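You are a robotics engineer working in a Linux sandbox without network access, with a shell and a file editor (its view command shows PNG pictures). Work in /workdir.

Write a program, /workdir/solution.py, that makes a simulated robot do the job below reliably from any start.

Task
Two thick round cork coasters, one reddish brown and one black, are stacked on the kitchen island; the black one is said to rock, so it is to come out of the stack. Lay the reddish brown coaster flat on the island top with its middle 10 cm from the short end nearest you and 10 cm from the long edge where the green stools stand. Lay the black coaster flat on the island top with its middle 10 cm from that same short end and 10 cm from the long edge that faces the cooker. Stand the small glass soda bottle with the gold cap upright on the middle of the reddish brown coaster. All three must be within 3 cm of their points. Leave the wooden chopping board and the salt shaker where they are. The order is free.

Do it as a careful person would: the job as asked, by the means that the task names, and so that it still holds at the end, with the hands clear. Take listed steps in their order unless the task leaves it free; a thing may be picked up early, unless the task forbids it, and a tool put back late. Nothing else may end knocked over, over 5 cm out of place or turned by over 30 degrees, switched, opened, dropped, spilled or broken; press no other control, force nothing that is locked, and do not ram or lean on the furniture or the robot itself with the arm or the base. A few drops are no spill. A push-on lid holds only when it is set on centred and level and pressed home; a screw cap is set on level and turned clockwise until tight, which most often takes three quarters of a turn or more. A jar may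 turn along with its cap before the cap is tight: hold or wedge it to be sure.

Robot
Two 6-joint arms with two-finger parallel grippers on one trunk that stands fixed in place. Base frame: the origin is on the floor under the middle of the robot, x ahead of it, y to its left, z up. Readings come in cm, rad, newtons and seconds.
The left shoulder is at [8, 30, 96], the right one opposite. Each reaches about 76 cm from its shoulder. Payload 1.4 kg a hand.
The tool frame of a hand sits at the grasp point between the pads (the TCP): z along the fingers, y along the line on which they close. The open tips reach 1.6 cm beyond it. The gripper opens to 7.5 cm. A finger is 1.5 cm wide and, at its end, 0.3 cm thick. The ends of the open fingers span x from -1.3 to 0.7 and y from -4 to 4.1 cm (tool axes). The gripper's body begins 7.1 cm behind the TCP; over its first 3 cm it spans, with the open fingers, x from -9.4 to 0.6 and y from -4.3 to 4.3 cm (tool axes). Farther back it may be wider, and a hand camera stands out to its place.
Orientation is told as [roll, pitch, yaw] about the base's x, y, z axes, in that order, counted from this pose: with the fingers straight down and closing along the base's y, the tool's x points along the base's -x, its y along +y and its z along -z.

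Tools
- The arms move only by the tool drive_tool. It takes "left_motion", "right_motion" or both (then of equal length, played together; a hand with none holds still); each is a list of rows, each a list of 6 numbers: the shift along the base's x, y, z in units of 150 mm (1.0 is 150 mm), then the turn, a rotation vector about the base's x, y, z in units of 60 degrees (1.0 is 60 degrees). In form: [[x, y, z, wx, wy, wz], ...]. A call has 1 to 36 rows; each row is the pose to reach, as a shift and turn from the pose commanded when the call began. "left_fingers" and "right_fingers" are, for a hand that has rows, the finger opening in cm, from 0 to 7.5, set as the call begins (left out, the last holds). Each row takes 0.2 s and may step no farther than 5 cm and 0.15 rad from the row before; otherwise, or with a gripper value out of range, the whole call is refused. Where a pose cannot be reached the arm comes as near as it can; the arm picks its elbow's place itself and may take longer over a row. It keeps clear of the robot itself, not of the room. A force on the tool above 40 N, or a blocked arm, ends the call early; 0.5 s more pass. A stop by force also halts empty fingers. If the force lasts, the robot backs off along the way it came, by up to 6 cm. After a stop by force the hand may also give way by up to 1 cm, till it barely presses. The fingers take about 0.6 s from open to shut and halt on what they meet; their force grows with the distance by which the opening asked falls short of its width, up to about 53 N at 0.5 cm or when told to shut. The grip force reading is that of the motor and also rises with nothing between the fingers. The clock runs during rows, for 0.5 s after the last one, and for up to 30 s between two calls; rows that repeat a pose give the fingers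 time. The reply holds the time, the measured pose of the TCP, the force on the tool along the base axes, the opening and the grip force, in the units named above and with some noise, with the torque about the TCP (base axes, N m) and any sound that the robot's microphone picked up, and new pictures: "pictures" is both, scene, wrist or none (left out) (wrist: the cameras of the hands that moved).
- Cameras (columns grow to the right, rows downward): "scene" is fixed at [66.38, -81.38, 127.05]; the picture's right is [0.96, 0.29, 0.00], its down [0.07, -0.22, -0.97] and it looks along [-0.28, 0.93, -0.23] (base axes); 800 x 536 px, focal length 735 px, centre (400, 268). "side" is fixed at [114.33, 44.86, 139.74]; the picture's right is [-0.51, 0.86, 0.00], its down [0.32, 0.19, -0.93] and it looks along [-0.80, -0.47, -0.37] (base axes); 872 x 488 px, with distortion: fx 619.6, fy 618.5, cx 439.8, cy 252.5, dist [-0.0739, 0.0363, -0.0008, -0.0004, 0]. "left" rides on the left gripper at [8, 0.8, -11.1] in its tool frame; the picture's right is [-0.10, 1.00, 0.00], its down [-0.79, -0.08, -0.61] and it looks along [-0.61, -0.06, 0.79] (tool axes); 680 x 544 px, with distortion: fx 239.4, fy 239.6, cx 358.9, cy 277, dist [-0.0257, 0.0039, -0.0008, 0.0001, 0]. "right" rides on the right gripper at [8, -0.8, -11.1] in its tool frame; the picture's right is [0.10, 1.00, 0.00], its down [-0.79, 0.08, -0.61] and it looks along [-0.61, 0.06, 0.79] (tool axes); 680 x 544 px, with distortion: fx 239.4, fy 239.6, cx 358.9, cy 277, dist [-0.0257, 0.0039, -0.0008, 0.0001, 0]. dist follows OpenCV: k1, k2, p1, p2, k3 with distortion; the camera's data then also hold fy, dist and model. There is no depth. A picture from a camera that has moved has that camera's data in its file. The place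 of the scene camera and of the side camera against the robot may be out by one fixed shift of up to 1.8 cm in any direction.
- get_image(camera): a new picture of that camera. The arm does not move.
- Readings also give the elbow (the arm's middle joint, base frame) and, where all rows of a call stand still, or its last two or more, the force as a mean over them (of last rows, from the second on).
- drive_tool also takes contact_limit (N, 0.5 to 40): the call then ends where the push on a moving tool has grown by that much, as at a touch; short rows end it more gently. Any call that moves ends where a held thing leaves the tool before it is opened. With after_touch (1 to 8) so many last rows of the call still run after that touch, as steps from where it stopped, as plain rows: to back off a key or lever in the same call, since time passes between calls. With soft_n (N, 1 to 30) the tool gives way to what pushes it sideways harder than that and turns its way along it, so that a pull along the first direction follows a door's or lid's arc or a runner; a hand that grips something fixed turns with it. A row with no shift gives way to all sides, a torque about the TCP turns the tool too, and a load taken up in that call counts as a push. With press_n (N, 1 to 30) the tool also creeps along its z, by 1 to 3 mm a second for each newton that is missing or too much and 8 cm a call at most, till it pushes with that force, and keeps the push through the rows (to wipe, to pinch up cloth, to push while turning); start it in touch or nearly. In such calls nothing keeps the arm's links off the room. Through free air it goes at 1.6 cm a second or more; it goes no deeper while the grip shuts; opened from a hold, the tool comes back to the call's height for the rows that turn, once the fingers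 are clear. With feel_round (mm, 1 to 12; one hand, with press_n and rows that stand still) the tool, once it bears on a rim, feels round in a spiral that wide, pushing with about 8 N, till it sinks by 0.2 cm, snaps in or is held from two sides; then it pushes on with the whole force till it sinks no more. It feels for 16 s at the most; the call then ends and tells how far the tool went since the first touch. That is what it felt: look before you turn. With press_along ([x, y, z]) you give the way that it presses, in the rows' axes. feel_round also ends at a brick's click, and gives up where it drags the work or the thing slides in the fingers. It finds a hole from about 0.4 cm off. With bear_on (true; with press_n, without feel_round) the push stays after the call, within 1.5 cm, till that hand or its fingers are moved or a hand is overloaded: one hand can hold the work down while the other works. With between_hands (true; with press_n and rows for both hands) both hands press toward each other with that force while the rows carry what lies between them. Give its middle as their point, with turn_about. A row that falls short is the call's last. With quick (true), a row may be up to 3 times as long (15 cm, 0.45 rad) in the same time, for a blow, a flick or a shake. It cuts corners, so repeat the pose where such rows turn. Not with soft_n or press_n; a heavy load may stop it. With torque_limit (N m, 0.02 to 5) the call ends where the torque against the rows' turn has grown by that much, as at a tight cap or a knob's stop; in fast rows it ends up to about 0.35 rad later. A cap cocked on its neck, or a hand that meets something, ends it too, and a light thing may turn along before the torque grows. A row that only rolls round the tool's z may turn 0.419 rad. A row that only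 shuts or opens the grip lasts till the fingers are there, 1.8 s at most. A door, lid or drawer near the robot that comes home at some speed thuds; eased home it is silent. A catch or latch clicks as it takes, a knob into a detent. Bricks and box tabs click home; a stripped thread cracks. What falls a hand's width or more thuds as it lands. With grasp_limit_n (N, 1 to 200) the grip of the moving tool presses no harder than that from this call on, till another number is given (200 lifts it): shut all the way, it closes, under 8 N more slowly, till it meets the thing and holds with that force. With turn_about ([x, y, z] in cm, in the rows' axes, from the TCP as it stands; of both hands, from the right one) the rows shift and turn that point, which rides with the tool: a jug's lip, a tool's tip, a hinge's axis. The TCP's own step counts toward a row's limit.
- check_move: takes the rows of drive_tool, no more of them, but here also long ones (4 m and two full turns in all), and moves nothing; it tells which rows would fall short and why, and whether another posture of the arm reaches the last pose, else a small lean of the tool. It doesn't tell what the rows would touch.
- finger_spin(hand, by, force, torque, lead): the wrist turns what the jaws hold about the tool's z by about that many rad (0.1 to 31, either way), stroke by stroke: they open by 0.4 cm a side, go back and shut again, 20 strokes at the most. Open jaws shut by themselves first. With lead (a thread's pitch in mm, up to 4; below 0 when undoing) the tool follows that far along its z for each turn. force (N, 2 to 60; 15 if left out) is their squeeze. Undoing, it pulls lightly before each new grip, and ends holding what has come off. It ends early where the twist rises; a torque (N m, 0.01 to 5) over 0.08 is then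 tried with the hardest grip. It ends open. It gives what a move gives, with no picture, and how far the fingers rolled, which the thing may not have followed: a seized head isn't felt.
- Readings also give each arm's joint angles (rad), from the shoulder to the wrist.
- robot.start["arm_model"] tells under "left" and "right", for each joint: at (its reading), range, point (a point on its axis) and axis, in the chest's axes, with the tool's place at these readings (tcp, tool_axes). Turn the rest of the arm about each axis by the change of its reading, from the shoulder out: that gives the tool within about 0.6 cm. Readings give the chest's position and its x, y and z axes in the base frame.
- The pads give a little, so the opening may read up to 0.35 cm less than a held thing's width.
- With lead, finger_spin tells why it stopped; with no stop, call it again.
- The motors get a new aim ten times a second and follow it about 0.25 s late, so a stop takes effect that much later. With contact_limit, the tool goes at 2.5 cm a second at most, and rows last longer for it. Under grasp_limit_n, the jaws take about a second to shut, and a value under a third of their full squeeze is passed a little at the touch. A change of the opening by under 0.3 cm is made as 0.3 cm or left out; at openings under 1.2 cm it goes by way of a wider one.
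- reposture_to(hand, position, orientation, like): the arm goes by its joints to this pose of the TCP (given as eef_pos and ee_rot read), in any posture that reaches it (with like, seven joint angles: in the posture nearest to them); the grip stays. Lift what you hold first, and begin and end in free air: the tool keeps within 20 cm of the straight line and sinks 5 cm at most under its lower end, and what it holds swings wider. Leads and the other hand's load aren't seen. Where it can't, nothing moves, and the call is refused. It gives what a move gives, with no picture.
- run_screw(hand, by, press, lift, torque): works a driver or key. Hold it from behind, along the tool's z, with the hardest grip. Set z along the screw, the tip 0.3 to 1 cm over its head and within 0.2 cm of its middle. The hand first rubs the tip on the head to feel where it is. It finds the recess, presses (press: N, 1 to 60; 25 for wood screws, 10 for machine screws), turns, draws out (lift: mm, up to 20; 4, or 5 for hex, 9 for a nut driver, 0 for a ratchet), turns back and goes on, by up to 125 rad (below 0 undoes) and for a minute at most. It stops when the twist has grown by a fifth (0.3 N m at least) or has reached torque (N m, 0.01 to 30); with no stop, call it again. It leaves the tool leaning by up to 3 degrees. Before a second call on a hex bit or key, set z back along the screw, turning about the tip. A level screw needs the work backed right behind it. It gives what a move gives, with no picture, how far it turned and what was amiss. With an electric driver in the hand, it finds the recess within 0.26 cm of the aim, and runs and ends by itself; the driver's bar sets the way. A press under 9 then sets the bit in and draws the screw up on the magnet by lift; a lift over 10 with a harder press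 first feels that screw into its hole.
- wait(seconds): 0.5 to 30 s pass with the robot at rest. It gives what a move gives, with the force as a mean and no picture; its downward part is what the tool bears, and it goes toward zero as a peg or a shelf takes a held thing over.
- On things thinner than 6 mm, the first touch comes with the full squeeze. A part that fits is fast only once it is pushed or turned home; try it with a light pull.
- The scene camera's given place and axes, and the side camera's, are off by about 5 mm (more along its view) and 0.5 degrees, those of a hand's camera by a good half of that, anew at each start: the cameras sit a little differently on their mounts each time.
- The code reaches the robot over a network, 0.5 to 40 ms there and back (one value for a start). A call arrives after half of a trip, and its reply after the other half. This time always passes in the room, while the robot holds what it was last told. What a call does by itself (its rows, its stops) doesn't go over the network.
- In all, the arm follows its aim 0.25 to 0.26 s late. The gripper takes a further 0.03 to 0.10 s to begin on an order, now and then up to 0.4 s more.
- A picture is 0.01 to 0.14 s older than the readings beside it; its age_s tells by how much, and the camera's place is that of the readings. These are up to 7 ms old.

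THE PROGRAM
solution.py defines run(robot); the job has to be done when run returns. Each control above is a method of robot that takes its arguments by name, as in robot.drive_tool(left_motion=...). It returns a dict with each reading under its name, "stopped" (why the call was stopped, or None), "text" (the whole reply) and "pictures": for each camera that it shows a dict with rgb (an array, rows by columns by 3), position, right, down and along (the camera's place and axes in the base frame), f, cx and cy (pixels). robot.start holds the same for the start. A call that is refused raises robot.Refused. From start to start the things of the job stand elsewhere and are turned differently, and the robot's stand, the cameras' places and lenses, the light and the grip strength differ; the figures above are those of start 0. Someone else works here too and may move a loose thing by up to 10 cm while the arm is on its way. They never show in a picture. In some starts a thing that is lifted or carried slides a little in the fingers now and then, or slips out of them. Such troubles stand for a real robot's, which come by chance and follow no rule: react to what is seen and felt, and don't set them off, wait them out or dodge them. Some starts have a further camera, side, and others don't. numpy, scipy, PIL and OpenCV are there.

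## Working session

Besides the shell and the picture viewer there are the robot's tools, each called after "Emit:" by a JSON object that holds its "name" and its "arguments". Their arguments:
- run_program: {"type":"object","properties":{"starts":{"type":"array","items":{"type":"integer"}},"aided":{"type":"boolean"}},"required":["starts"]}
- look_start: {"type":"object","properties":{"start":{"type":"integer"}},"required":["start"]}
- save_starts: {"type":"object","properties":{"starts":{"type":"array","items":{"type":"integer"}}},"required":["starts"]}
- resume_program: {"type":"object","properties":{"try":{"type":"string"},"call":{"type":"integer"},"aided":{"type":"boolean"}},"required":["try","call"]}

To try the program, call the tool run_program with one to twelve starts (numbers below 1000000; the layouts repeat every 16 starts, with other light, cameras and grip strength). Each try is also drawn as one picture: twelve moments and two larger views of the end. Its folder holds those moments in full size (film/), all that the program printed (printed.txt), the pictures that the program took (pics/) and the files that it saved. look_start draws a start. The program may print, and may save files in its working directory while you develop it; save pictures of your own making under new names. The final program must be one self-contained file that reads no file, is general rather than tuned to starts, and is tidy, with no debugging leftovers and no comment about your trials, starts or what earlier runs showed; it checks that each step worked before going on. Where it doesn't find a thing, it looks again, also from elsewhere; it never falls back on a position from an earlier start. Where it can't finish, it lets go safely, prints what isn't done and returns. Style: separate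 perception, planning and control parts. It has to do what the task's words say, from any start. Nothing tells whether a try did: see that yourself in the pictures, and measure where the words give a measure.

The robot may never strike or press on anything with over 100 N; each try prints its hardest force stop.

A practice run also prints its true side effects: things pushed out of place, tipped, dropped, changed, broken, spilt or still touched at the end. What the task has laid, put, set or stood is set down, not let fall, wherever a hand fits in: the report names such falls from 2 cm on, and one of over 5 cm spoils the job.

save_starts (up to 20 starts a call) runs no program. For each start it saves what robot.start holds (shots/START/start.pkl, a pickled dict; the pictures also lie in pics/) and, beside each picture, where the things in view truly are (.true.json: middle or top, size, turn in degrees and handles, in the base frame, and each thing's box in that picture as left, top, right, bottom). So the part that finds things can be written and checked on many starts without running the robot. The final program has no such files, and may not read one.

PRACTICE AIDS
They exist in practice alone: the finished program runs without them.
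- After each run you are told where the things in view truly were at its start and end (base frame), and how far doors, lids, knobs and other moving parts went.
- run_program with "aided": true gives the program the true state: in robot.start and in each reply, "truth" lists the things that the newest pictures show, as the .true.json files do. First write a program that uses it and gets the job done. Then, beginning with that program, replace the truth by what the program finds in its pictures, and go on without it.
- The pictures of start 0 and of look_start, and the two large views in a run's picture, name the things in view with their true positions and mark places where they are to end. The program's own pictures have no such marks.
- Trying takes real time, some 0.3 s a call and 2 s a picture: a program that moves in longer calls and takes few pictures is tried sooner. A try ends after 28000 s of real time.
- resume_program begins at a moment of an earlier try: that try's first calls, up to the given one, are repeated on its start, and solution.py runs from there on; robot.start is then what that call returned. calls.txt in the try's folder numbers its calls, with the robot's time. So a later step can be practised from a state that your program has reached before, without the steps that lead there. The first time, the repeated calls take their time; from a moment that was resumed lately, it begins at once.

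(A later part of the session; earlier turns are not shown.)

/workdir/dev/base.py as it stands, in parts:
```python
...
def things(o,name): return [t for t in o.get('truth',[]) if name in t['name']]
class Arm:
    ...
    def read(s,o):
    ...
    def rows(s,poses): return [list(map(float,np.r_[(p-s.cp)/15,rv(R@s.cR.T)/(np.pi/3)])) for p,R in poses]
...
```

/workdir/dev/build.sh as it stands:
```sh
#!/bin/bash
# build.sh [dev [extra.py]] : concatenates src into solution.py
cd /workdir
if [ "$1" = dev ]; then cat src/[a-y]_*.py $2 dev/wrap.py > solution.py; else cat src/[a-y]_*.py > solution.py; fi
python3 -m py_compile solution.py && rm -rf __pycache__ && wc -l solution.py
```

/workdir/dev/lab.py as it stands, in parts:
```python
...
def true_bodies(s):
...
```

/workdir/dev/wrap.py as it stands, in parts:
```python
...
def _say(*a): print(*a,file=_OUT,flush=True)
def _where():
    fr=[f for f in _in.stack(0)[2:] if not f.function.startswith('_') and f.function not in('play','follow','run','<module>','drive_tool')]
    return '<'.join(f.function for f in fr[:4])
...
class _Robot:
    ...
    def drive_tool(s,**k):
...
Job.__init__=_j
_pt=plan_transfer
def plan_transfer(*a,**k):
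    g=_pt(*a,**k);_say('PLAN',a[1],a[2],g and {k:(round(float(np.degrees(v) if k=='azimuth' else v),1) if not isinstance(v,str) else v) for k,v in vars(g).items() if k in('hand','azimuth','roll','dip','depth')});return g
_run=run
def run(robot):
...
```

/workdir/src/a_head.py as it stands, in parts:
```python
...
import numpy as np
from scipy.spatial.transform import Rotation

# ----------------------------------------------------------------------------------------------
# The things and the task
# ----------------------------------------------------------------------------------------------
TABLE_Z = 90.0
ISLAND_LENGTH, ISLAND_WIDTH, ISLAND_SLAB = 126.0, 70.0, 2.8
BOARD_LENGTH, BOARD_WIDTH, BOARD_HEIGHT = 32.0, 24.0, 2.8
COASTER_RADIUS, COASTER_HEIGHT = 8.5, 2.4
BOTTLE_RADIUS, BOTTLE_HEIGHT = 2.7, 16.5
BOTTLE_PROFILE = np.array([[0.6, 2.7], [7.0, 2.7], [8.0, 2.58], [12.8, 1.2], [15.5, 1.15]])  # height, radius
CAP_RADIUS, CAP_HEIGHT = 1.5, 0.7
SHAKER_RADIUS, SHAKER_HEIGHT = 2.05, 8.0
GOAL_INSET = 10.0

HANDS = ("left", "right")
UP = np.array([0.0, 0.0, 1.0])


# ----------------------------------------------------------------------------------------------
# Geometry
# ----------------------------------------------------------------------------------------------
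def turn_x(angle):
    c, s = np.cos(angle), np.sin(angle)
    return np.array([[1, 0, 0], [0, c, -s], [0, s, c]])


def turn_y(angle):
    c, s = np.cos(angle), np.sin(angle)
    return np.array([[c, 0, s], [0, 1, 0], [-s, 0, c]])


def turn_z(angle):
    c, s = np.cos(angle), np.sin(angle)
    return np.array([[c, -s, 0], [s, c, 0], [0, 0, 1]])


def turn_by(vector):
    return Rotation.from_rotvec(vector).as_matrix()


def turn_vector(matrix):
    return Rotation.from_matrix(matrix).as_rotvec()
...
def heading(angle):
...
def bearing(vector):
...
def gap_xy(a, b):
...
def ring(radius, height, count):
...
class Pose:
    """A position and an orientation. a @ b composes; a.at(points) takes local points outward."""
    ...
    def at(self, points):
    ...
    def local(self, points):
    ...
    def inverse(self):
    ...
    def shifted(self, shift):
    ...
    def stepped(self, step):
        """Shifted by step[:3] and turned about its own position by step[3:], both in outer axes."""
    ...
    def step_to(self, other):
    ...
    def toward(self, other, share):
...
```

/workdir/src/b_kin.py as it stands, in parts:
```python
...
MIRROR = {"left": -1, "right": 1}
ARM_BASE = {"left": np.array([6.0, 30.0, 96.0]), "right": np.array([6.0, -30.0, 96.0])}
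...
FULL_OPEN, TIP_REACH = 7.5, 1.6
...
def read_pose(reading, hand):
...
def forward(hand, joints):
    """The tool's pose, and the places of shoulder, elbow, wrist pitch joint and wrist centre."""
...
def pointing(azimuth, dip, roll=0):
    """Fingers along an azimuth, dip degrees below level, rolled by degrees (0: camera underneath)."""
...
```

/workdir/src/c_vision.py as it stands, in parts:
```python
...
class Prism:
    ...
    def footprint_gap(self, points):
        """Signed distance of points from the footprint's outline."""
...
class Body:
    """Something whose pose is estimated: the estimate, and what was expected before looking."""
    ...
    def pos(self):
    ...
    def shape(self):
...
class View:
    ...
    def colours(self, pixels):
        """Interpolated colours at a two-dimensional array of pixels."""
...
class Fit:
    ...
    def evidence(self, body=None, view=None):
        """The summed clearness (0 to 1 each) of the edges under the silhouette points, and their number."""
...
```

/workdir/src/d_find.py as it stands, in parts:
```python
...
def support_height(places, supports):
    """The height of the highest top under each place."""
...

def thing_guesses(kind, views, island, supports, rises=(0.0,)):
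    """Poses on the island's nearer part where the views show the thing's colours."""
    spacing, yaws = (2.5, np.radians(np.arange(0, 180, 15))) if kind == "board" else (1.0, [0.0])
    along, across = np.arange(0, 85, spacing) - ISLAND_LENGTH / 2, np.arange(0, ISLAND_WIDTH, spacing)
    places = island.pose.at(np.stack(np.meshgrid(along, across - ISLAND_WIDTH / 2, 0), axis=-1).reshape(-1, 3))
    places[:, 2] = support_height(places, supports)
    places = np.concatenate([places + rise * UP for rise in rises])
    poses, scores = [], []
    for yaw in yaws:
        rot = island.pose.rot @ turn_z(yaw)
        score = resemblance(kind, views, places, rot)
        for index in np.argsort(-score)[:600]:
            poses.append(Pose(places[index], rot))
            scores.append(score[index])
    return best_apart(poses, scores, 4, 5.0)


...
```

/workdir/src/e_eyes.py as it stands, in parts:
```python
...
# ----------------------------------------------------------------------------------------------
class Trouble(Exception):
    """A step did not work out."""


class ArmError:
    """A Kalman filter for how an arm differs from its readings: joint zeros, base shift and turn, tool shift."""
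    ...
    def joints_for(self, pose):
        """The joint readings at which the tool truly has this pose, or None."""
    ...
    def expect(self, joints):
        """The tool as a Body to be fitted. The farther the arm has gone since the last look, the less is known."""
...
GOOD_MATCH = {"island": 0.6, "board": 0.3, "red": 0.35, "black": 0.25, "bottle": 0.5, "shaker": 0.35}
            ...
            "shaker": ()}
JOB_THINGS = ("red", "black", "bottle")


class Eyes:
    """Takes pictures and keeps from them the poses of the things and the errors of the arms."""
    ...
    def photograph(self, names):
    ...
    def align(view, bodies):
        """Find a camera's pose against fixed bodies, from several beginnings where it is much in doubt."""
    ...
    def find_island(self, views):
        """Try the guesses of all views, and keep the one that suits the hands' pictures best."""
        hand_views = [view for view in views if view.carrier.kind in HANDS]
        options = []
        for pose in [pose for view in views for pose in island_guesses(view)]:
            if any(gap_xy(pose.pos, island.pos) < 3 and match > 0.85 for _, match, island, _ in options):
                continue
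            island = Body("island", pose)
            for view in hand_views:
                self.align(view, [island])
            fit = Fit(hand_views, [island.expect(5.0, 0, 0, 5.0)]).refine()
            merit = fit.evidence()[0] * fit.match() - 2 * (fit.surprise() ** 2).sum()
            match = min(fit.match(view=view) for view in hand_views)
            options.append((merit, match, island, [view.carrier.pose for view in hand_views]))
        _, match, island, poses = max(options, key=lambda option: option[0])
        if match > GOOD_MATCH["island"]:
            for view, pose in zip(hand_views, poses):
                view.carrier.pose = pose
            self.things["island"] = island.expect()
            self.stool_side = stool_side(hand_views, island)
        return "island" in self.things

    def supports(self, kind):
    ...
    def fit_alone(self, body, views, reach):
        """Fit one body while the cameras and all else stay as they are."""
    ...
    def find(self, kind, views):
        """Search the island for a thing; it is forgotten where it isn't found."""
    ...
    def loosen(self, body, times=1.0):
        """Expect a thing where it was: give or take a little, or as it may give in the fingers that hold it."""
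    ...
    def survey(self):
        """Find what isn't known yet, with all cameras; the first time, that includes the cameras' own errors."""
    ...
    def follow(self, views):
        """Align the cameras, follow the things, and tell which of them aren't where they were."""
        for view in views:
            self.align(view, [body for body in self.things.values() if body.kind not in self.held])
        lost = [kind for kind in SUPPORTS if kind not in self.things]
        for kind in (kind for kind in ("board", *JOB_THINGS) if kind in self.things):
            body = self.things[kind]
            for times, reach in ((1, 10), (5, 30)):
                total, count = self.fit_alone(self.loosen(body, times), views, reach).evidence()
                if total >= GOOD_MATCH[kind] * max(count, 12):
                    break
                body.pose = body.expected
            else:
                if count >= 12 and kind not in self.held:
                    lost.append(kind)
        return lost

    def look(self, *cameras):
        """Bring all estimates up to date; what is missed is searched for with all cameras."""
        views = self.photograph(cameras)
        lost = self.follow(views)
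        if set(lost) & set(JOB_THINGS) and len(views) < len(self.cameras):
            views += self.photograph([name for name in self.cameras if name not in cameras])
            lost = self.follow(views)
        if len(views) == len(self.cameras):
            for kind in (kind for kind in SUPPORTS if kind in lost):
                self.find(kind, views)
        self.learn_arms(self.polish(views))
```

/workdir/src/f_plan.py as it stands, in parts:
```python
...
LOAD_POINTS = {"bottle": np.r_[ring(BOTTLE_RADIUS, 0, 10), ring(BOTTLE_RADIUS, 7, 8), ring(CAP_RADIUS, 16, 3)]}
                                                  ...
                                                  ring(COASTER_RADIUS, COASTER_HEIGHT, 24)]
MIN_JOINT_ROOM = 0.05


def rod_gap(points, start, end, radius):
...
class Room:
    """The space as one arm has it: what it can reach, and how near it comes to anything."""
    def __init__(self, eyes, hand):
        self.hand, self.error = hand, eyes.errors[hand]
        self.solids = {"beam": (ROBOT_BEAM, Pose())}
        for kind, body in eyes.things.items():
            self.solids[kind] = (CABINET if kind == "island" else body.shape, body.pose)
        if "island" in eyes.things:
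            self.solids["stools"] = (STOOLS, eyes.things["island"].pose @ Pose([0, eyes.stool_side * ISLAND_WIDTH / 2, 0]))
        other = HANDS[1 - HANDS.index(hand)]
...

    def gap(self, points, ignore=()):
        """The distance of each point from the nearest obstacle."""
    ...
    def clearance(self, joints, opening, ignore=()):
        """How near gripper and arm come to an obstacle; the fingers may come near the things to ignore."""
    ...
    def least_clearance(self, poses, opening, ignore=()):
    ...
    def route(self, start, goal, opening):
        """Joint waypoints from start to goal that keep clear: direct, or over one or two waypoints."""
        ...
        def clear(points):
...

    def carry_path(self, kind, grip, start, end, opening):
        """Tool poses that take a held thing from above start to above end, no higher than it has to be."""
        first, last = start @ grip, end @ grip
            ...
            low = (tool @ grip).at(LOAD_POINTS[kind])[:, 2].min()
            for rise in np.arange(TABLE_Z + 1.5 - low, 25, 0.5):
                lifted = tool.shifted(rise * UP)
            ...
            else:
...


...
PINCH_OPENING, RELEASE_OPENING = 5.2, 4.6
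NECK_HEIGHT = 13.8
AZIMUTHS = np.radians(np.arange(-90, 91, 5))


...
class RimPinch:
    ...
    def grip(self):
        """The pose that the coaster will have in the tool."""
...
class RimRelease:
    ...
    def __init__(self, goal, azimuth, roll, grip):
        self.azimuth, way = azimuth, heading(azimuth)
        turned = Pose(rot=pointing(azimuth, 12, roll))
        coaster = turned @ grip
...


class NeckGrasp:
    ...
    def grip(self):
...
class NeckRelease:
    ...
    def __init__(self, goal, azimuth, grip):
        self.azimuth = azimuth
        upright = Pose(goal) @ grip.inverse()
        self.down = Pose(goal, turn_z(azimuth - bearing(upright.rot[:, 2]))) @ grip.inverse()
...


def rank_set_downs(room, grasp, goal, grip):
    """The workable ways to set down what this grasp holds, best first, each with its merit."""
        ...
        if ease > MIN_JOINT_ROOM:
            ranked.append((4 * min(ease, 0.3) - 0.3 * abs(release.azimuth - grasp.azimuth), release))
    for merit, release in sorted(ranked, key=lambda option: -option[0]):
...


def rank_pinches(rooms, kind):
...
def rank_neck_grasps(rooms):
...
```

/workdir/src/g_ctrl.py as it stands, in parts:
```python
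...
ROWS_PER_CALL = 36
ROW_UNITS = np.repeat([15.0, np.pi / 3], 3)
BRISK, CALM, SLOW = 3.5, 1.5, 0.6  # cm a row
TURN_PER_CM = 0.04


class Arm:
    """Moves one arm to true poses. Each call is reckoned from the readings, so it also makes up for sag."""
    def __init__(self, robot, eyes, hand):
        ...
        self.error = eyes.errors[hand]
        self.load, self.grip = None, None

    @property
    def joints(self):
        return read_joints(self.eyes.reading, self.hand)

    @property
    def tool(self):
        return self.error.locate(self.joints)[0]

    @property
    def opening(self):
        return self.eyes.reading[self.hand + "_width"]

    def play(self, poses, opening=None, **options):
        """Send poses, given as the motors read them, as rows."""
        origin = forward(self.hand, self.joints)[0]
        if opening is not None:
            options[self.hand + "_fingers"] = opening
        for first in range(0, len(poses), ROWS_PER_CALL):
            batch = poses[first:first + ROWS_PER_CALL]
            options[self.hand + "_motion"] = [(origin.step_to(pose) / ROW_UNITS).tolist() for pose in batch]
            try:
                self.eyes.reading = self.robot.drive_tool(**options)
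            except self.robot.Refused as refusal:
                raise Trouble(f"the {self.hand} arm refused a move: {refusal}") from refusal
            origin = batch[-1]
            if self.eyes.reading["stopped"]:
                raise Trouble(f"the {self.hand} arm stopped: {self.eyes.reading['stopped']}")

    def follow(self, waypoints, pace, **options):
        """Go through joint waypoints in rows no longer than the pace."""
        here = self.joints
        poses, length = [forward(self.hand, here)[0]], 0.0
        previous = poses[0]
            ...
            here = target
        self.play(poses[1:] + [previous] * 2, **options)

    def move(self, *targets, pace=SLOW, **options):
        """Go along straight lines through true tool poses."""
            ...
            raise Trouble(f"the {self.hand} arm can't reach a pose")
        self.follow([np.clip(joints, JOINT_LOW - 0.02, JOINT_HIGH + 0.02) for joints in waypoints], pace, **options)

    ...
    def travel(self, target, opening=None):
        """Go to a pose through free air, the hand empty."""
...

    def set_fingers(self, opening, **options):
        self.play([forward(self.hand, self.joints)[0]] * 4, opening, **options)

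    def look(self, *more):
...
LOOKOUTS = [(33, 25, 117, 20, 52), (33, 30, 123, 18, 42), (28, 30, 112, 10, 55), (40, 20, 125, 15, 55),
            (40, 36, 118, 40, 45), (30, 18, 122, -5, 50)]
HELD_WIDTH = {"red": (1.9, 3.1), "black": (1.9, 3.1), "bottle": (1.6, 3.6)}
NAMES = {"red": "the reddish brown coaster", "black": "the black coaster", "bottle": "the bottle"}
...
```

```bash
cd /workdir; cp -r src src_v1; python3 - <<'EOF'
import re
def sub(path, old, new, count=1):
    s=open(path).read(); assert old in s, (path, old); open(path,'w').write(s.replace(old,new,count))

# ---- head
sub('src/a_head.py','from scipy.spatial.transform import Rotation','from scipy.optimize import linprog\nfrom scipy.spatial.transform import Rotation')
sub('src/a_head.py','''HANDS = ("left", "right")
''','''COASTERS = ("red", "black")
JOB_THINGS = (*COASTERS, "bottle")
RADIUS = {"red": COASTER_RADIUS, "black": COASTER_RADIUS, "bottle": BOTTLE_RADIUS}
NAMES = {"red": "the reddish brown coaster", "black": "the black coaster", "bottle": "the bottle"}
HANDS = ("left", "right")
''')
sub('src/a_head.py','''UP = np.array([0.0, 0.0, 1.0])
''','''UP = np.array([0.0, 0.0, 1.0])


class Trouble(Exception):
    """A step did not work out."""
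''')
sub('src/e_eyes.py','''class Trouble(Exception):
    """A step did not work out."""


''','')
sub('src/e_eyes.py','''JOB_THINGS = ("red", "black", "bottle")
''','''CLEAR_MATCH = 0.55
''')

# ---- find
sub('src/d_find.py','''def thing_guesses(kind, views, island, supports, rises=(0.0,)):
    """Poses on the island's nearer part where the views show the thing's colours."""
    spacing, yaws = (2.5, np.radians(np.arange(0, 180, 15))) if kind == "board" else (1.0, [0.0])
    along, across = np.arange(0, 85, spacing) - ISLAND_LENGTH / 2, np.arange(0, ISLAND_WIDTH, spacing)
    places = island.pose.at(np.stack(np.meshgrid(along, across - ISLAND_WIDTH / 2, 0), axis=-1).reshape(-1, 3))
''','''def resting_pose(place, supports):
    """How a coaster rests over a place: level, or leaning where it is over the edge of a support."""
    underside = np.concatenate([ring(radius, 0, 24) for radius in np.linspace(1, COASTER_RADIUS - 0.6, 8)])
    heights = support_height(place + underside, supports)
    plane = linprog([0, 0, 1], -(underside + UP), -heights, bounds=(None, None)).x
    return Pose([*place[:2], plane[2]], turn_by([np.arctan(plane[1]), -np.arctan(plane[0]), 0]))


def island_places(island, spacing, inset=0.0):
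    """A grid over the nearer part of the island's top."""
    along = np.arange(inset, 85, spacing) - ISLAND_LENGTH / 2
    across = np.arange(inset, ISLAND_WIDTH - inset + 0.1, spacing) - ISLAND_WIDTH / 2
    return island.pose.at(np.stack(np.meshgrid(along, across, 0), axis=-1).reshape(-1, 3))


def thing_guesses(kind, views, island, supports, rises=(0.0,)):
    """Poses on the island where the views show the thing's colours."""
    spacing, yaws = (2.5, np.radians(np.arange(0, 180, 15))) if kind == "board" else (1.0, [0.0])
    places = island_places(island, spacing)
''')

# ---- eyes
sub('src/e_eyes.py','''        options = []
        for pose in guesses + ([former.pose] if former else []):
            body = Body(kind, pose).expect(2.0, 0.5 * (kind in ("red", "black")), 0, 8.0 * (kind == "board"))
            fit = self.fit_alone(body, views, 24)
''','''        bodies = [Body(kind, pose) for pose in guesses + ([former.pose] if former else [])]
        if kind in COASTERS:
            resting = [Body(kind, resting_pose(body.pos, self.supports(kind))) for body in bodies]
            bodies += [body for body in resting if body.tilt > 3]
        options = []
        for body in bodies:
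            body.expect(2.0, 0.5 * (kind in COASTERS), 4.0 * (body.tilt > 3), 8.0 * (kind == "board"))
            fit = self.fit_alone(body, views, 24)
''')
sub('src/e_eyes.py','''        """Align the cameras, follow the things, and tell which of them aren't where they were."""
        for view in views:
            self.align(view, [body for body in self.things.values() if body.kind not in self.held])
        lost = [kind for kind in SUPPORTS if kind not in self.things]
        for kind in (kind for kind in ("board", *JOB_THINGS) if kind in self.things):
            body = self.things[kind]
            for times, reach in ((1, 10), (5, 30)):
                total, count = self.fit_alone(self.loosen(body, times), views, reach).evidence()
                if total >= GOOD_MATCH[kind] * max(count, 12):
                    break
                body.pose = body.expected
            else:
                if count >= 12 and kind not in self.held:
                    lost.append(kind)
        return lost
''','''        """Align the cameras and follow the things. Tells for each thing in view how well it matches."""
        for view in views:
            self.align(view, [body for body in self.things.values() if body.kind not in self.held])
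        matches = {kind: 0.0 for kind in SUPPORTS if kind not in self.things}
        for kind in (kind for kind in ("board", *JOB_THINGS) if kind in self.things):
            body = self.things[kind]
            former, options = body.pose, []
            for times, reach, handicap in ((1, 10, 0.0), (5, 30, 0.08)):
                body.pose = former
                total, count = self.fit_alone(self.loosen(body, times), views, reach).evidence()
                options.append((total / max(count, 12) - handicap, count, body.pose))
                if options[-1][0] > CLEAR_MATCH:
                    break
            match, count, pose = max(options, key=lambda option: option[0])
            body.pose = pose if match >= GOOD_MATCH[kind] else former
            if count >= 12 and kind not in self.held:
                matches[kind] = match
        return matches
''')
sub('src/e_eyes.py','''        lost = self.follow(views)
        if set(lost) & set(JOB_THINGS) and len(views) < len(self.cameras):
            views += self.photograph([name for name in self.cameras if name not in cameras])
            lost = self.follow(views)
        if len(views) == len(self.cameras):
            for kind in (kind for kind in SUPPORTS if kind in lost):
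                self.find(kind, views)
''','''        matches = self.follow(views)
        if any(matches.get(kind, 1) < GOOD_MATCH[kind] for kind in JOB_THINGS) and len(views) < len(self.cameras):
            views += self.photograph([name for name in self.cameras if name not in cameras])
            matches = self.follow(views)
        if len(views) == len(self.cameras):
            for kind in SUPPORTS:
                if matches.get(kind, 1) < (CLEAR_MATCH if kind in JOB_THINGS else GOOD_MATCH[kind]):
                    self.find(kind, views)
''')

# ---- plan
sub('src/f_plan.py','for rise in np.arange(TABLE_Z + 1.5 - low, 25, 0.5):','for rise in np.arange(1.5, HIGHEST_CARRY, 0.5) + TABLE_Z - low:')
sub('src/f_plan.py','MIN_JOINT_ROOM = 0.05\n','MIN_JOINT_ROOM = 0.05\nHIGHEST_CARRY = 10.0\n')
s=open('src/f_plan.py').read()
s=s[:s.index('def plan_transfer(')]
s=s.replace('''def rank_set_downs(''','''class Slide:
    """Drawing a lying coaster to a place, the shut fingertips pressed on its middle."""
    opening = 0.0

    def __init__(self, kind, hand, place, swing, dip):
        self.kind, self.hand, self.place, self.swing, self.dip = kind, hand, place, swing, dip

    def aim(self, room):
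        start = room.solids[self.kind][1].pos
        self.poses = []
        for place in np.linspace(start, self.place, int(gap_xy(start, self.place) / 3) + 2):
            top = resting_pose(place, room.supports(self.kind)).at(COASTER_HEIGHT * UP)
            rot = pointing(bearing(top - ARM_BASE[self.hand]) + self.swing, self.dip)
            self.poses.append(Pose(top - rot @ [0, 0, TIP_REACH], rot))
        self.hover, self.ready = (self.poses[0].shifted(height * UP) for height in (6.0, 1.0))
        self.pressed = [pose.shifted(-PRESS_DEPTH * UP) for pose in self.poses]
        self.away = self.poses[-1].shifted(5 * UP)
        self.poses += [self.hover, self.away]
        return self


def rank_set_downs(''')
s=s.replace('NECK_HEIGHT = 13.8\n','NECK_HEIGHT = 13.8\nPRESS_DEPTH = 2.2  # the soft arm presses with about 4 N for each cm\n')
s=s.replace('''        self.hand, self.error = hand, eyes.errors[hand]
''','''        self.hand, self.error, self.supports = hand, eyes.errors[hand], eyes.supports
''')
s+='''# ----------------------------------------------------------------------------------------------
# Planning: what to do next
# ----------------------------------------------------------------------------------------------
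AIM_TOLERANCE, KEEP_TOLERANCE = 1.5, 2.4


class Planner:
    """Chooses the next step from how the things lie now."""

    def __init__(self, eyes):
        self.eyes, self.things = eyes, eyes.things
        self.placed = set()

    def goal(self, kind):
        if kind == "bottle":
            return self.things["red"].pos + COASTER_HEIGHT * UP
        across = self.eyes.stool_side * (1 if kind == "red" else -1) * (ISLAND_WIDTH / 2 - GOAL_INSET)
        return self.things["island"].pose.at([GOAL_INSET - ISLAND_LENGTH / 2, across, 0])

    def in_place(self, kind):
        """Whether a thing is at its goal. Once it has been, a little more is allowed for the scatter of looks."""
        if kind not in self.things or kind == "bottle" and not self.in_place("red"):
            return False
        body, goal = self.things[kind], self.goal(kind)
        tolerance = KEEP_TOLERANCE if kind in self.placed else AIM_TOLERANCE
        there = gap_xy(body.pos, goal) < tolerance and abs(body.pos[2] - goal[2]) < 0.8 and body.tilt < 5
        (self.placed.add if there else self.placed.discard)(kind)
        return there

    def undone(self):
        return [kind for kind in JOB_THINGS if not self.in_place(kind)]

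    def covered(self, kind):
        body = self.things[kind]
        return any(self.things[other].pos[2] > body.pos[2] + 0.5
                   and gap_xy(self.things[other].pos, body.pos) < RADIUS[kind] + RADIUS[other] - 0.5
                   for other in JOB_THINGS)

    def spacing(self, kind, places, level):
        """How far a thing standing at each place keeps from all that rises above a level."""
        gaps = [np.full(np.shape(places)[:-1], 50.0)]
        for other, body in self.things.items():
            if other == "bottle" != kind:
                gaps.append(np.linalg.norm((places - body.pos)[..., :2], axis=-1) - BOTTLE_RADIUS - 1.0)
            elif other not in (kind, "island") and body.pos[2] + body.shape.high > level + 1.0:
                gaps.append(body.shape.footprint_gap(body.pose.local(places)))
        return np.min(gaps, axis=0) - RADIUS[kind]

    def goal_is_open(self, kind):
        if kind == "bottle":
            return self.in_place("red")
        return self.spacing(kind, self.goal(kind), TABLE_Z) > 0

    def off_the_lanes(self, places):
        """Which places are well away from the ways that the coasters still have to go."""
        lanes = [rod_gap(places, self.goal(kind), [*self.things[kind].pos[:2], TABLE_Z], 19.0)
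                 for kind in COASTERS if kind in self.things and not self.in_place(kind)]
        return np.min(lanes + [np.ones(len(places))], axis=0) > 0

    def spare_places(self, kind):
        """Free places on the top where a thing may wait, the nearest first."""
        places = island_places(self.things["island"], 3.0, inset=7.0)
        free = self.spacing(kind, places, TABLE_Z) > (4.0 if kind == "bottle" else 1.5)
        free &= np.min([np.linalg.norm(places - ARM_BASE[hand], axis=1) for hand in HANDS], axis=0) < 72
        places = places[free & self.off_the_lanes(places) if kind == "bottle" else free]
        return list(places[np.argsort(np.linalg.norm(places - self.things[kind].pos, axis=1))[:30]])

    def destinations(self, kind):
        return [self.goal(kind)] if self.goal_is_open(kind) else self.spare_places(kind)

    def plan_release(self, grasp, grip, tool, places):
        """A way to set a load down as it sits in the fingers, at the first place that has one, and the path there."""
        room = Room(self.eyes, grasp.hand)
        for place in places:
            for _, release in itertools.islice(rank_set_downs(room, grasp, place, grip), 8):
                path = room.carry_path(grasp.kind, grip, tool, release.down, COASTER_HEIGHT)
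                if path:
                    return release, path
        raise Trouble(f"there is no way to set {NAMES[grasp.kind]} down")

    def plan_transfer(self, kind):
        """The best grasp from which the thing can also be carried to its destination and set down, or None."""
        rooms = {hand: Room(self.eyes, hand) for hand in HANDS}
        grasps = rank_neck_grasps(rooms) if kind == "bottle" else rank_pinches(rooms, kind)
        for place in self.destinations(kind)[:4]:
            options = []
            for merit, grasp in grasps[:70]:
                across = abs(place[1] - ARM_BASE[grasp.hand][1])
                for ease, release in itertools.islice(rank_set_downs(rooms[grasp.hand], grasp, place, grasp.grip()), 1):
                    options.append((merit + ease - 0.02 * across, grasp, release))
            for _, grasp, release in sorted(options, key=lambda option: -option[0]):
                if rooms[grasp.hand].carry_path(kind, grasp.grip(), grasp.lifted, release.down, COASTER_HEIGHT):
                    return grasp
        return None

    def slides_freely(self, kind, starts, ends, level):
        """Which straight ways keep clear of other things, or at least come no nearer to them."""
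        gaps = self.spacing(kind, np.linspace(*np.broadcast_arrays(starts, ends), 25), level)
        return ((gaps[1:] > 0.5) | (gaps[1:] >= gaps[:-1] - 0.01)).all(axis=0) & (gaps[-1] > 0)

    def slide_ends(self, kind):
        """Where to draw a coaster, best first: toward its goal, or out over the edge of what it lies on."""
        body, goal = self.things[kind], self.goal(kind)
        level = body.pose.at(LOAD_POINTS[kind])[:, 2].min()
        places = np.r_[[goal], island_places(self.things["island"], 1.5, inset=5.0)]
        lengths = np.linalg.norm((places - body.pos)[:, :2], axis=1)
        usable = self.slides_freely(kind, body.pos, places, level) & (lengths > 1.0)
        if level > TABLE_Z + 2.0 and body.tilt < 5:
            support = min(self.eyes.supports(kind), key=lambda other: other.gap(body.pos))
            usable &= np.abs(support.shape.footprint_gap(support.pose.local(places)) + 5.0) < 0.6
            costs = np.linalg.norm(places[:, :2], axis=1) + 0.3 * lengths
        else:
            left = np.linalg.norm(places - goal, axis=1)
            costs = 0.8 * lengths + left + 30 * ~self.slides_freely(kind, places, goal, TABLE_Z)
        return [places[index] for index in np.argsort(costs) if usable[index]]

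    def plan_slide(self, kind):
        hands = sorted(HANDS, key=lambda hand: gap_xy(ARM_BASE[hand], self.things[kind].pos))
        rooms = {hand: Room(self.eyes, hand) for hand in HANDS}
        for place in self.slide_ends(kind)[:60:6]:
            for hand, swing, dip in itertools.product(hands, (0.0, 0.5, -0.5), (55, 65, 42)):
                slide, room = Slide(kind, hand, place, swing, dip).aim(rooms[hand]), rooms[hand]
                if (room.ease(slide.poses + slide.pressed) > MIN_JOINT_ROOM
                        and room.least_clearance(slide.poses, slide.opening, [kind]) > 1.0):
                    return slide
        return None

    def next_step(self):
        """A grasp or a slide. The bottle goes last, unless it has to make way for a coaster."""
        waiting = [kind for kind in COASTERS if not self.in_place(kind)]
        for kind in waiting:
            if not self.covered(kind) and self.goal_is_open(kind):
                raised = self.things[kind].pos[2] > TABLE_Z + 2.0 and self.things[kind].tilt < 5
                step = raised and self.plan_transfer(kind) or self.plan_slide(kind)
                if step:
                    return step
        in_the_way = not self.off_the_lanes(self.things["bottle"].pos[None])[0]
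        if not self.in_place("bottle") and (in_the_way or "red" not in waiting):
            step = self.plan_transfer("bottle")
            if step:
                return step
        raise Trouble("there is no way to go on")


'''
open('src/f_plan.py','w').write(s)

# ---- control
s=open('src/g_ctrl.py').read()
s=s[:s.index('HELD_WIDTH = ')]
s=s.replace('''        self.load, self.grip = None, None
''','''        self.command = read_pose(eyes.reading, hand)
        self.load, self.grip = None, None
''')
s=s.replace('''    def play(self, poses, opening=None, **options):
        """Send poses, given as the motors read them, as rows."""
        origin = forward(self.hand, self.joints)[0]
        if opening is not None:
            options[self.hand + "_fingers"] = opening
        for first in range(0, len(poses), ROWS_PER_CALL):
            batch = poses[first:first + ROWS_PER_CALL]
            options[self.hand + "_motion"] = [(origin.step_to(pose) / ROW_UNITS).tolist() for pose in batch]
            try:
                self.eyes.reading = self.robot.drive_tool(**options)
            except self.robot.Refused as refusal:
                raise Trouble(f"the {self.hand} arm refused a move: {refusal}") from refusal
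            origin = batch[-1]
            if self.eyes.reading["stopped"]:
                raise Trouble(f"the {self.hand} arm stopped: {self.eyes.reading['stopped']}")
''','''    @property
    def read_tool(self):
        return forward(self.hand, self.joints)[0]

    def holds_load(self):
        low, high = HELD_WIDTH[self.load]
        return low < self.opening < high

    def play(self, origin, poses, opening=None):
        """Send poses, given as the motors read them, as rows counted from an origin."""
        arguments = {} if opening is None else {self.hand + "_fingers": opening}
        for first in range(0, len(poses), ROWS_PER_CALL):
            batch = poses[first:first + ROWS_PER_CALL]
            arguments[self.hand + "_motion"] = [(origin.step_to(pose) / ROW_UNITS).tolist() for pose in batch]
            try:
                self.eyes.reading = self.robot.drive_tool(**arguments)
            except self.robot.Refused as refusal:
                raise Trouble(f"the {self.hand} arm refused a move: {refusal}") from refusal
            if self.eyes.reading["stopped"]:
                self.command = self.read_tool
                raise Trouble(f"the {self.hand} arm stopped: {self.eyes.reading['stopped']}")
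            self.command = self.command.stepped(origin.step_to(batch[-1]))
            origin = batch[-1]
''')
s=s.replace('def follow(self, waypoints, pace, **options):','def follow(self, waypoints, pace, opening=None):')
s=s.replace('poses, length = [forward(self.hand, here)[0]], 0.0','poses, length = [self.read_tool], 0.0')
s=s.replace('self.play(poses[1:] + [previous] * 2, **options)','self.play(poses[0], poses[1:] + [previous] * 2, opening)')
s=s.replace('def move(self, *targets, pace=SLOW, **options):','def move(self, *targets, pace=SLOW, opening=None):')
s=s.replace('for joints in waypoints], pace, **options)','for joints in waypoints], pace, opening)')
s=s.replace('''    def set_fingers(self, opening, **options):
        self.play([forward(self.hand, self.joints)[0]] * 4, opening, **options)
''','''    def set_fingers(self, opening):
        self.play(self.command, [self.command] * 4, opening)

    def relax(self):
        """Take back what the command leads the tool by, so that the hand doesn't spring when it lets go."""
        self.play(self.command, [self.command.toward(self.read_tool, share) for share in np.linspace(0, 1, 9)[1:]])

    def withdraw(self):
        """Get the empty hand out from among the things, back and up."""
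        self.move(*Room(self.eyes, self.hand).way_out(self.tool, self.opening), pace=CALM)
''')
s=s.replace('TURN_PER_CM = 0.04\n','TURN_PER_CM = 0.04\nHELD_WIDTH = {"red": (1.9, 3.1), "black": (1.9, 3.1), "bottle": (1.6, 3.6)}\n')
s+='''PARKING = 1
STAGE = 7  # poses of a carrying path between two looks
MOST_STEPS = 14


def lookout(hand, index):
    x, out, z, inward, dip = LOOKOUTS[index]
    return Pose([x, -MIRROR[hand] * out, z], pointing(MIRROR[hand] * np.radians(inward), dip))


class Job:
    """Looks, takes the planner's next step, checks it, and so on until all is in place."""

    def __init__(self, robot):
        self.eyes = Eyes(robot)
        self.things = self.eyes.things
        self.planner = Planner(self.eyes)
        self.arms = {hand: Arm(robot, self.eyes, hand) for hand in HANDS}

    def look_from(self, index):
        """Look with all cameras; tells whether everything is found."""
        for arm in self.arms.values():
            if np.linalg.norm(arm.tool.pos - lookout(arm.hand, index).pos) > 3 or arm.opening < FULL_OPEN - 0.5:
                arm.travel(lookout(arm.hand, index), FULL_OPEN)
        self.eyes.survey()
        return {"board", *JOB_THINGS} <= set(self.things)

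    def look_around(self):
        """Park the hands and look; look from elsewhere as long as something is missing."""
        if not any(self.look_from(index) for index in np.roll(range(len(LOOKOUTS)), -PARKING)):
            missing = [NAMES.get(kind, "the board") for kind in ("board", *JOB_THINGS) if kind not in self.things]
            raise Trouble(f"{' and '.join(missing)} can't be found")

    def reaim(self, arm, step):
        """Look, and aim the step at its thing as it is now."""
        before = {kind: self.things[kind].pos for kind in JOB_THINGS}
        arm.look()
        for kind in JOB_THINGS:
            if kind not in self.things or np.linalg.norm(self.things[kind].pos - before[kind]) > 2.0:
                raise Trouble(f"{NAMES[kind]} is no longer where it was")
        step.aim(Room(self.eyes, arm.hand))

    @staticmethod
    def check_hold(arm):
        if not arm.holds_load():
            raise Trouble(f"{NAMES[arm.load]} is not in the fingers")

    def pick_up(self, arm, grasp):
        arm.travel(grasp.hover, grasp.opening)
        self.reaim(arm, grasp)
        arm.move(grasp.hover, grasp.ready, pace=CALM)
        self.reaim(arm, grasp)
        if grasp.kind == "bottle":
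            arm.reach(grasp.hold.toward(grasp.ready, 0.3))
            arm.reach(grasp.hold)
        else:
            arm.reach(grasp.close)
            arm.reach(grasp.inside)
            arm.move(grasp.hold)
        arm.set_fingers(0.0)
        arm.load, arm.grip = grasp.kind, grasp.grip()
        self.check_hold(arm)
        arm.reach(grasp.lifted, tolerance=0.7, tries=7)
        self.check_hold(arm)
        arm.look()

    def deliver(self, arm, grasp, destinations):
        """Carry the load in stages, looking and planning anew between them, and set it down."""
        arrived = False
        for _ in range(12):
            release, path = self.planner.plan_release(grasp, arm.grip, arm.tool, destinations(grasp.kind))
            if arrived and gap_xy(arm.tool.pos, release.down.pos) < 3.5:
                return self.set_down(arm, release)
            arrived = len(path) < STAGE + 4
            arm.move(*(path if arrived else path[:STAGE]), pace=CALM)
            self.check_hold(arm)
            arm.look()
        raise Trouble(f"{NAMES[grasp.kind]} doesn't get to its place")

    def set_down(self, arm, release):
        arm.reach(release.down.shifted(1.0 * UP), tolerance=0.5)
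        arm.move(release.down.shifted(-0.3 * UP))
        if arm.load == "bottle":
            arm.relax()
        else:
            arm.move(release.down)
        self.things[arm.load].pose = Pose(release.goal)
        arm.set_fingers(release.opening)
        kind, arm.load = arm.load, None
        if kind != "bottle":
            arm.reach(release.tipped, tolerance=0.4)
        arm.move(release.out)
        arm.move(release.away, pace=CALM)

    def slide(self, arm, slide):
        arm.travel(slide.hover, slide.opening)
        self.reaim(arm, slide)
        arm.reach(slide.ready)
        arm.move(*slide.pressed, slide.away)
        self.things[slide.kind].pose = resting_pose(slide.place, self.eyes.supports(slide.kind))

    def recover(self, arm, step):
        """After a trouble: set down what is still held, see how things lie, and get the hand clear."""
        if arm.load and arm.holds_load():
            try:
                arm.look()
                return self.deliver(arm, step, self.planner.spare_places)
            except Trouble as trouble:
                print(trouble)
        if arm.load:
            self.let_go(arm)
        self.eyes.look(*self.eyes.cameras)
        arm.withdraw()

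    def let_go(self, arm):
        """Lower the load, if it is still there, onto what is under it, and open the fingers."""
        kind, arm.load = arm.load, None
        held = arm.tool @ arm.grip
        points = held.at(LOAD_POINTS[kind])
        drop = (points[:, 2] - support_height(points, self.eyes.supports(kind))).min()
        self.things[kind].pose = held.shifted(-drop * UP)
        if arm.opening > 1.0:
            arm.move(arm.tool.shifted(-max(drop, 0) * UP))
            arm.relax()
            arm.set_fingers(FULL_OPEN if kind == "bottle" else min(arm.opening + 2.5, FULL_OPEN))

    def take_step(self):
        step = self.planner.next_step()
        arm = self.arms[step.hand]
        try:
            if isinstance(step, Slide):
                self.slide(arm, step)
            else:
                self.pick_up(arm, step)
                self.deliver(arm, step, self.planner.destinations)
        except Trouble as trouble:
            print(trouble)
            self.recover(arm, step)

    def run(self):
        setbacks = 0
        for arm in self.arms.values():
            arm.move(arm.tool.shifted(max(0.0, 102 - arm.tool.pos[2]) * UP), pace=BRISK, opening=FULL_OPEN)
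        self.look_from(0)
        for count in itertools.count():
            try:
                self.look_around()
                if not self.planner.undone() or count >= MOST_STEPS:
                    break
                self.take_step()
            except Trouble as trouble:
                print(trouble)
                setbacks += 1
                if setbacks > 2:
                    break
        undone = self.planner.undone()
        print("Not in place: " + ", ".join(NAMES[kind] for kind in undone) if undone else "All three are in place.")


def run(robot):
    Job(robot).run()
'''
open('src/g_ctrl.py','w').write(s)
sub('src/f_plan.py','''        self.azimuth, way = azimuth, heading(azimuth)
        turned''','''        self.goal, way = goal, heading(azimuth)
        turned''')
sub('src/f_plan.py','''        self.azimuth = azimuth
        upright''','''        self.goal = goal
        upright''')
sub('src/f_plan.py','abs(release.azimuth - grasp.azimuth)','abs(azimuth - grasp.azimuth)')
sub('src/f_plan.py','''    def carry_path(self,''','''    def way_out(self, tool, opening):
        """Two poses that take the hand back and then up, as clear of everything as can be."""
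        back, options = -heading(bearing(tool.rot[:, 2])), []
        for retreat, rise in itertools.product((0, 3, 6), (0, 3, 7)):
            corner = tool.shifted(retreat * back + 0.3 * UP)
            end = corner.shifted(rise * UP)
            way = [a.toward(b, share) for a, b in ((tool, corner), (corner, end)) for share in (0.2, 0.4, 0.7, 1.0)]
            if self.ease(way) > -0.1:
                gaps = [self.clearance(self.error.joints_for(pose), opening) for pose in way]
                options.append((3 * min(*gaps, 1.5) + min(gaps[-1], 5) - 0.05 * retreat, corner, end))
        return max(options, key=lambda option: option[0], default=(0, tool, tool))[1:]

    def carry_path(self,''')

# ---- wrapper
s=open('dev/wrap.py').read()
a=s.index('_pt=plan_transfer'); b=s.index('_run=run')
s=s[:a]+'''_pt=Planner.next_step
def _ns(s):
    t=_tm.time();g=_pt(s);_say('PLAN',g.kind,type(g).__name__,'goal',s.goal(g.kind),{k:(round(float(np.degrees(v) if k=='azimuth' else v),1) if np.isscalar(v) and not isinstance(v,str) else v) for k,v in vars(g).items() if k in('hand','azimuth','roll','dip','depth','place','swing')},'%.0fs'%(_tm.time()-t));return g
Planner.next_step=_ns
_fd=Eyes.find
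def _find(s,kind,views):
    old=s.things.get(kind);old=old and old.pos;_fd(s,kind,views)
    if old is not None or kind not in s.things: _say('FIND',kind,old,'->',s.things[kind].pos if kind in s.things else None)
Eyes.find=_find
'''+s[b:]
s=s.replace("fr[:4]","fr[:3]").replace("('play','follow','run','<module>','drive_tool')","('play','follow','run','<module>','drive_tool','take_step','<genexpr>')")
open('dev/wrap.py','w').write(s)
EOF
dev/build.sh dev; cat dev/t_plan.py; cat dev/lab.py
```

```text
1803 solution.py
from lab import *
PARK={h:Pose([33,-28*MIRROR[h],121],pointing(np.radians(15*MIRROR[h]),45)) for h in HANDS}
def fake(s):
    class R: start=start(s)
    E=Eyes(R);E.things=true_bodies(s);E.reading=dict(R.start)
    for h in HANDS: E.reading[h+'_joint angles']=np.insert(inverse(h,PARK[h]),2,0)
    return E
def rt(r,a,b):
    try: return len(r.route(a,b,6))
    except Trouble: return 'X %.1f %.1f'%(r.clearance(a,6),r.clearance(b,6))
if __name__=='__main__':
  for s in map(int,sys.argv[1:] or range(16)):
    E=fake(s);I=E.things['island'].pose;G={'red':I.at([-53,25,0]),'black':I.at([-53,-25,0])};G['bottle']=G['red']+2.4*UP
    for k in JOB_THINGS:
        t=time.time();g=plan_transfer(E,k,G[k])
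        if g is None: print(s,k,'NONE')
        else:
            r=Room(E,g.hand);P=r.carry_path(k,g.grip(),g.lifted,g.release.down,2.4)
            n=[rt(r,a,b) for a,b in((inverse(g.hand,PARK[g.hand]),inverse(g.hand,g.hover)),(inverse(g.hand,g.release.away),inverse(g.hand,PARK[g.hand])))]
            print(s,k,g.hand,'az %.0f'%np.degrees(g.azimuth),'roll',getattr(g,'roll',0),'dip',g.dip,'depth %.1f'%getattr(g,'depth',0),'ease %.2f'%r.ease(g.poses),'| az %.0f ease %.2f'%(np.degrees(g.release.azimuth),r.ease(g.release.poses)),'z %.1f..%.1f'%(min(p.pos[2] for p in P),max(p.pos[2] for p in P)),n,'%.1fs'%(time.time()-t))
        E.things[k].pose=Pose(G[k])
import sys,glob,pickle,time,json,os
exec(''.join(open(f).read() for f in sorted(glob.glob('/workdir/src/[a-y]_*.py'))))
np.set_printoptions(precision=2,suppress=True,linewidth=170)
from truthlib import truth,start
from viz import sheet
def true_bodies(s):
    T=truth(s);y=T['island'][2];Rz=turn_z(y)
    return dict(island=Body('island',Pose(np.r_[T['island'][:2],90]+63*heading(y),Rz)),board=Body('board',Pose(np.r_[T['board'][:2],90],Rz)),
      red=Body('red',Pose(np.r_[T['red'],95.2])),black=Body('black',Pose(np.r_[T['black'],92.8])),bottle=Body('bottle',Pose(np.r_[T['bottle'],90])))
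def paint(fit,view,rgb,k=1,box=None):
    im=cv2.resize((255*(rgb[...,::-1]/255.)**.75).astype(np.uint8),None,fx=k,fy=k,interpolation=cv2.INTER_CUBIC)
    for c in fit.contours:
        if c.view is not view: continue
        t,s=c.nearest_edges(2.);p=c.position()
        for u,n,a,b,w in zip(c.pixels,c.normals,p,t,s):
            ok=abs(a-b)<2 and w>.15
            cv2.circle(im,tuple((((u+n*a+.5)*k-.5)*16).astype(int)),16,(0,255,0) if ok else (255,0,255),-1,cv2.LINE_AA,4)
    if box: im=im[box[1]*k:box[3]*k,box[0]*k:box[2]*k]
    return im
def cal_mount(o,h):
    c=o['pictures'][h];m=read_pose(o,h).inverse()@picture_pose(c)
    cam=Body('camera',m).expect(.3,.3,.3,.3);F=Body('fingers',Pose())
    f=Fit([View(c,cam,Pose())],[F]).search(24).refine();return cam.pose
def mask_robot(v,o,true=None):
    for h in HANDS:
        tool=(true or {}).get(h) or read_pose(o,h)
        for part in gripper_parts(o[h+'_width']): v.mask(tool.at(part))
        if v.carrier.kind!=h:
            for a,b,r in arm_rods(tool,forward(h,read_joints(o,h))[1]): v.mask(np.array([a,b]),r+1)
        else: v.mask(tool.at(np.array([[-4.4,0,-10],[-4.4,0,-14]])),3.2)
def hview(o,h,mount,sp=(.8,.8,2.5,2.)):
    v=View(o['pictures'][h],Body(h,read_pose(o,h)).expect(*sp),mount);mask_robot(v,o);return v
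```

```bash
cd /workdir/dev; cat > t_plan.py <<'EOF'
from lab import *
PARK={h:lookout(h,PARKING) for h in HANDS}
def fake(s):
    class R: start=start(s)
    E=Eyes(R);E.things=true_bodies(s);E.reading=dict(R.start)
    for h in HANDS: E.reading[h+'_joint angles']=np.insert(inverse(h,PARK[h]),2,0)
    return E
def rt(r,a,b):
    try: return len(r.route(a,b,FULL_OPEN))
    except Trouble: return 'X %.1f %.1f'%(r.clearance(a,6),r.clearance(b,6))
def play(E,hook=None,verbose=True):
    P=Planner(E);out=[]
    for n in range(10):
        if hook: hook(n,E,P)
        if not P.undone(): return True,out
        try: g=P.next_step()
        except Trouble as t: out.append('STUCK '+' '.join(f'{k}{E.things[k].pos.round(0)}' for k in JOB_THINGS));return False,out
        r=Room(E,g.hand);k=g.kind;n1=rt(r,inverse(g.hand,PARK[g.hand]),inverse(g.hand,g.hover))
        if isinstance(g,Slide):
            out.append(f'{k}:slide{g.hand[0]}{E.things[k].pos.round(0)}>{g.place[:2].round(0)} r{n1}');E.things[k].pose=resting_pose(g.place,E.supports(k))
        else:
            rel,path=P.plan_release(g,g.grip(),g.lifted,P.destinations(k))
            hi=max((p@g.grip()).at(LOAD_POINTS[k])[:,2].min() for p in path)
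            E.things[k].pose=Pose(rel.goal);r=Room(E,g.hand)
            out.append(f"{k}:{g.hand[0]}az{np.degrees(g.azimuth):.0f}d{g.dip}>{rel.goal[:2].round(0)}hi{hi:.0f} r{n1},{rt(r,inverse(g.hand,rel.away),inverse(g.hand,PARK[g.hand]))}")
    return False,out
if __name__=='__main__':
  for s in map(int,sys.argv[1:] or range(16)):
    t=time.time();ok,out=play(fake(s));print(s,ok,*out,'%.0fs'%(time.time()-t))
EOF
python3 t_plan.py
```

```text
0 True red:laz-55d17>[48. 19.]hi97 r1,1 black:raz0d5>[ 48. -31.]hi95 r1,1 bottle:laz-40d10>[48. 19.]hi94 r1,1 4s
1 True red:laz-45d5>[48. 24.]hi97 r1,1 black:raz-10d17>[ 48. -26.]hi95 r1,1 bottle:laz-20d10>[48. 24.]hi94 r1,1 4s
2 True red:laz-55d17>[48. 19.]hi97 r1,1 black:raz0d5>[ 48. -31.]hi95 r1,1 bottle:laz-45d10>[48. 19.]hi94 r1,1 4s
3 True red:laz-55d5>[53. 19.]hi100 r1,1 black:raz-5d5>[ 53. -31.]hi95 r1,1 bottle:laz-50d10>[53. 19.]hi94 r1,1 5s
4 True red:laz-45d5>[48. 24.]hi97 r1,1 black:raz-10d17>[ 48. -26.]hi95 r1,1 bottle:laz-25d10>[48. 24.]hi94 r1,1 4s
5 True red:laz-45d5>[48. 19.]hi97 r1,1 black:raz-10d17>[ 48. -31.]hi95 r1,1 bottle:laz-40d10>[48. 19.]hi94 r1,1 4s
6 True red:laz-45d5>[48. 24.]hi97 r1,1 black:raz0d9>[ 48. -26.]hi95 r1,1 bottle:laz-40d10>[48. 24.]hi94 r1,1 4s
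7 True red:laz-55d17>[48. 29.]hi97 r1,1 black:raz5d5>[ 48. -21.]hi95 r1,1 bottle:laz-35d10>[48. 29.]hi94 r1,1 4s
8 True red:laz-45d5>[43. 24.]hi97 r1,1 black:raz-10d17>[ 43. -26.]hi95 r1,1 bottle:laz-25d10>[43. 24.]hi94 r1,1 4s
9 True red:laz-45d5>[48. 34.]hi97 r1,1 black:raz-5d17>[ 48. -16.]hi95 r1,1 bottle:laz-25d10>[48. 34.]hi94 r1,1 4s
10 True red:laz-45d5>[43. 24.]hi97 r1,1 black:raz-10d17>[ 43. -26.]hi95 r1,1 bottle:laz-40d10>[43. 24.]hi94 r1,1 5s
11 True red:laz-55d17>[48. 24.]hi97 r1,1 black:raz5d5>[ 48. -26.]hi95 r1,1 bottle:laz-40d10>[48. 24.]hi94 r1,1 5s
12 True red:laz-45d5>[48. 29.]hi97 r1,1 black:raz-10d17>[ 48. -21.]hi95 r1,1 bottle:laz-35d10>[48. 29.]hi94 r1,1 4s
13 True red:laz-5d5>[38.  9.]hi97 r1,1 black:raz40d17>[ 73. -27.]hi95 r1,1 bottle:laz-25d10>[38.  9.]hi94 r1,1 5s
14 True red:laz-45d5>[48. 24.]hi97 r1,1 black:raz-10d17>[ 48. -26.]hi95 r1,1 bottle:laz-20d3>[48. 24.]hi94 r1,1 3s
15 True red:laz-45d5>[48. 24.]hi97 r1,1 black:raz-10d17>[ 48. -26.]hi95 r1,1 bottle:laz-20d3>[48. 24.]hi94 r1,1 3s
```

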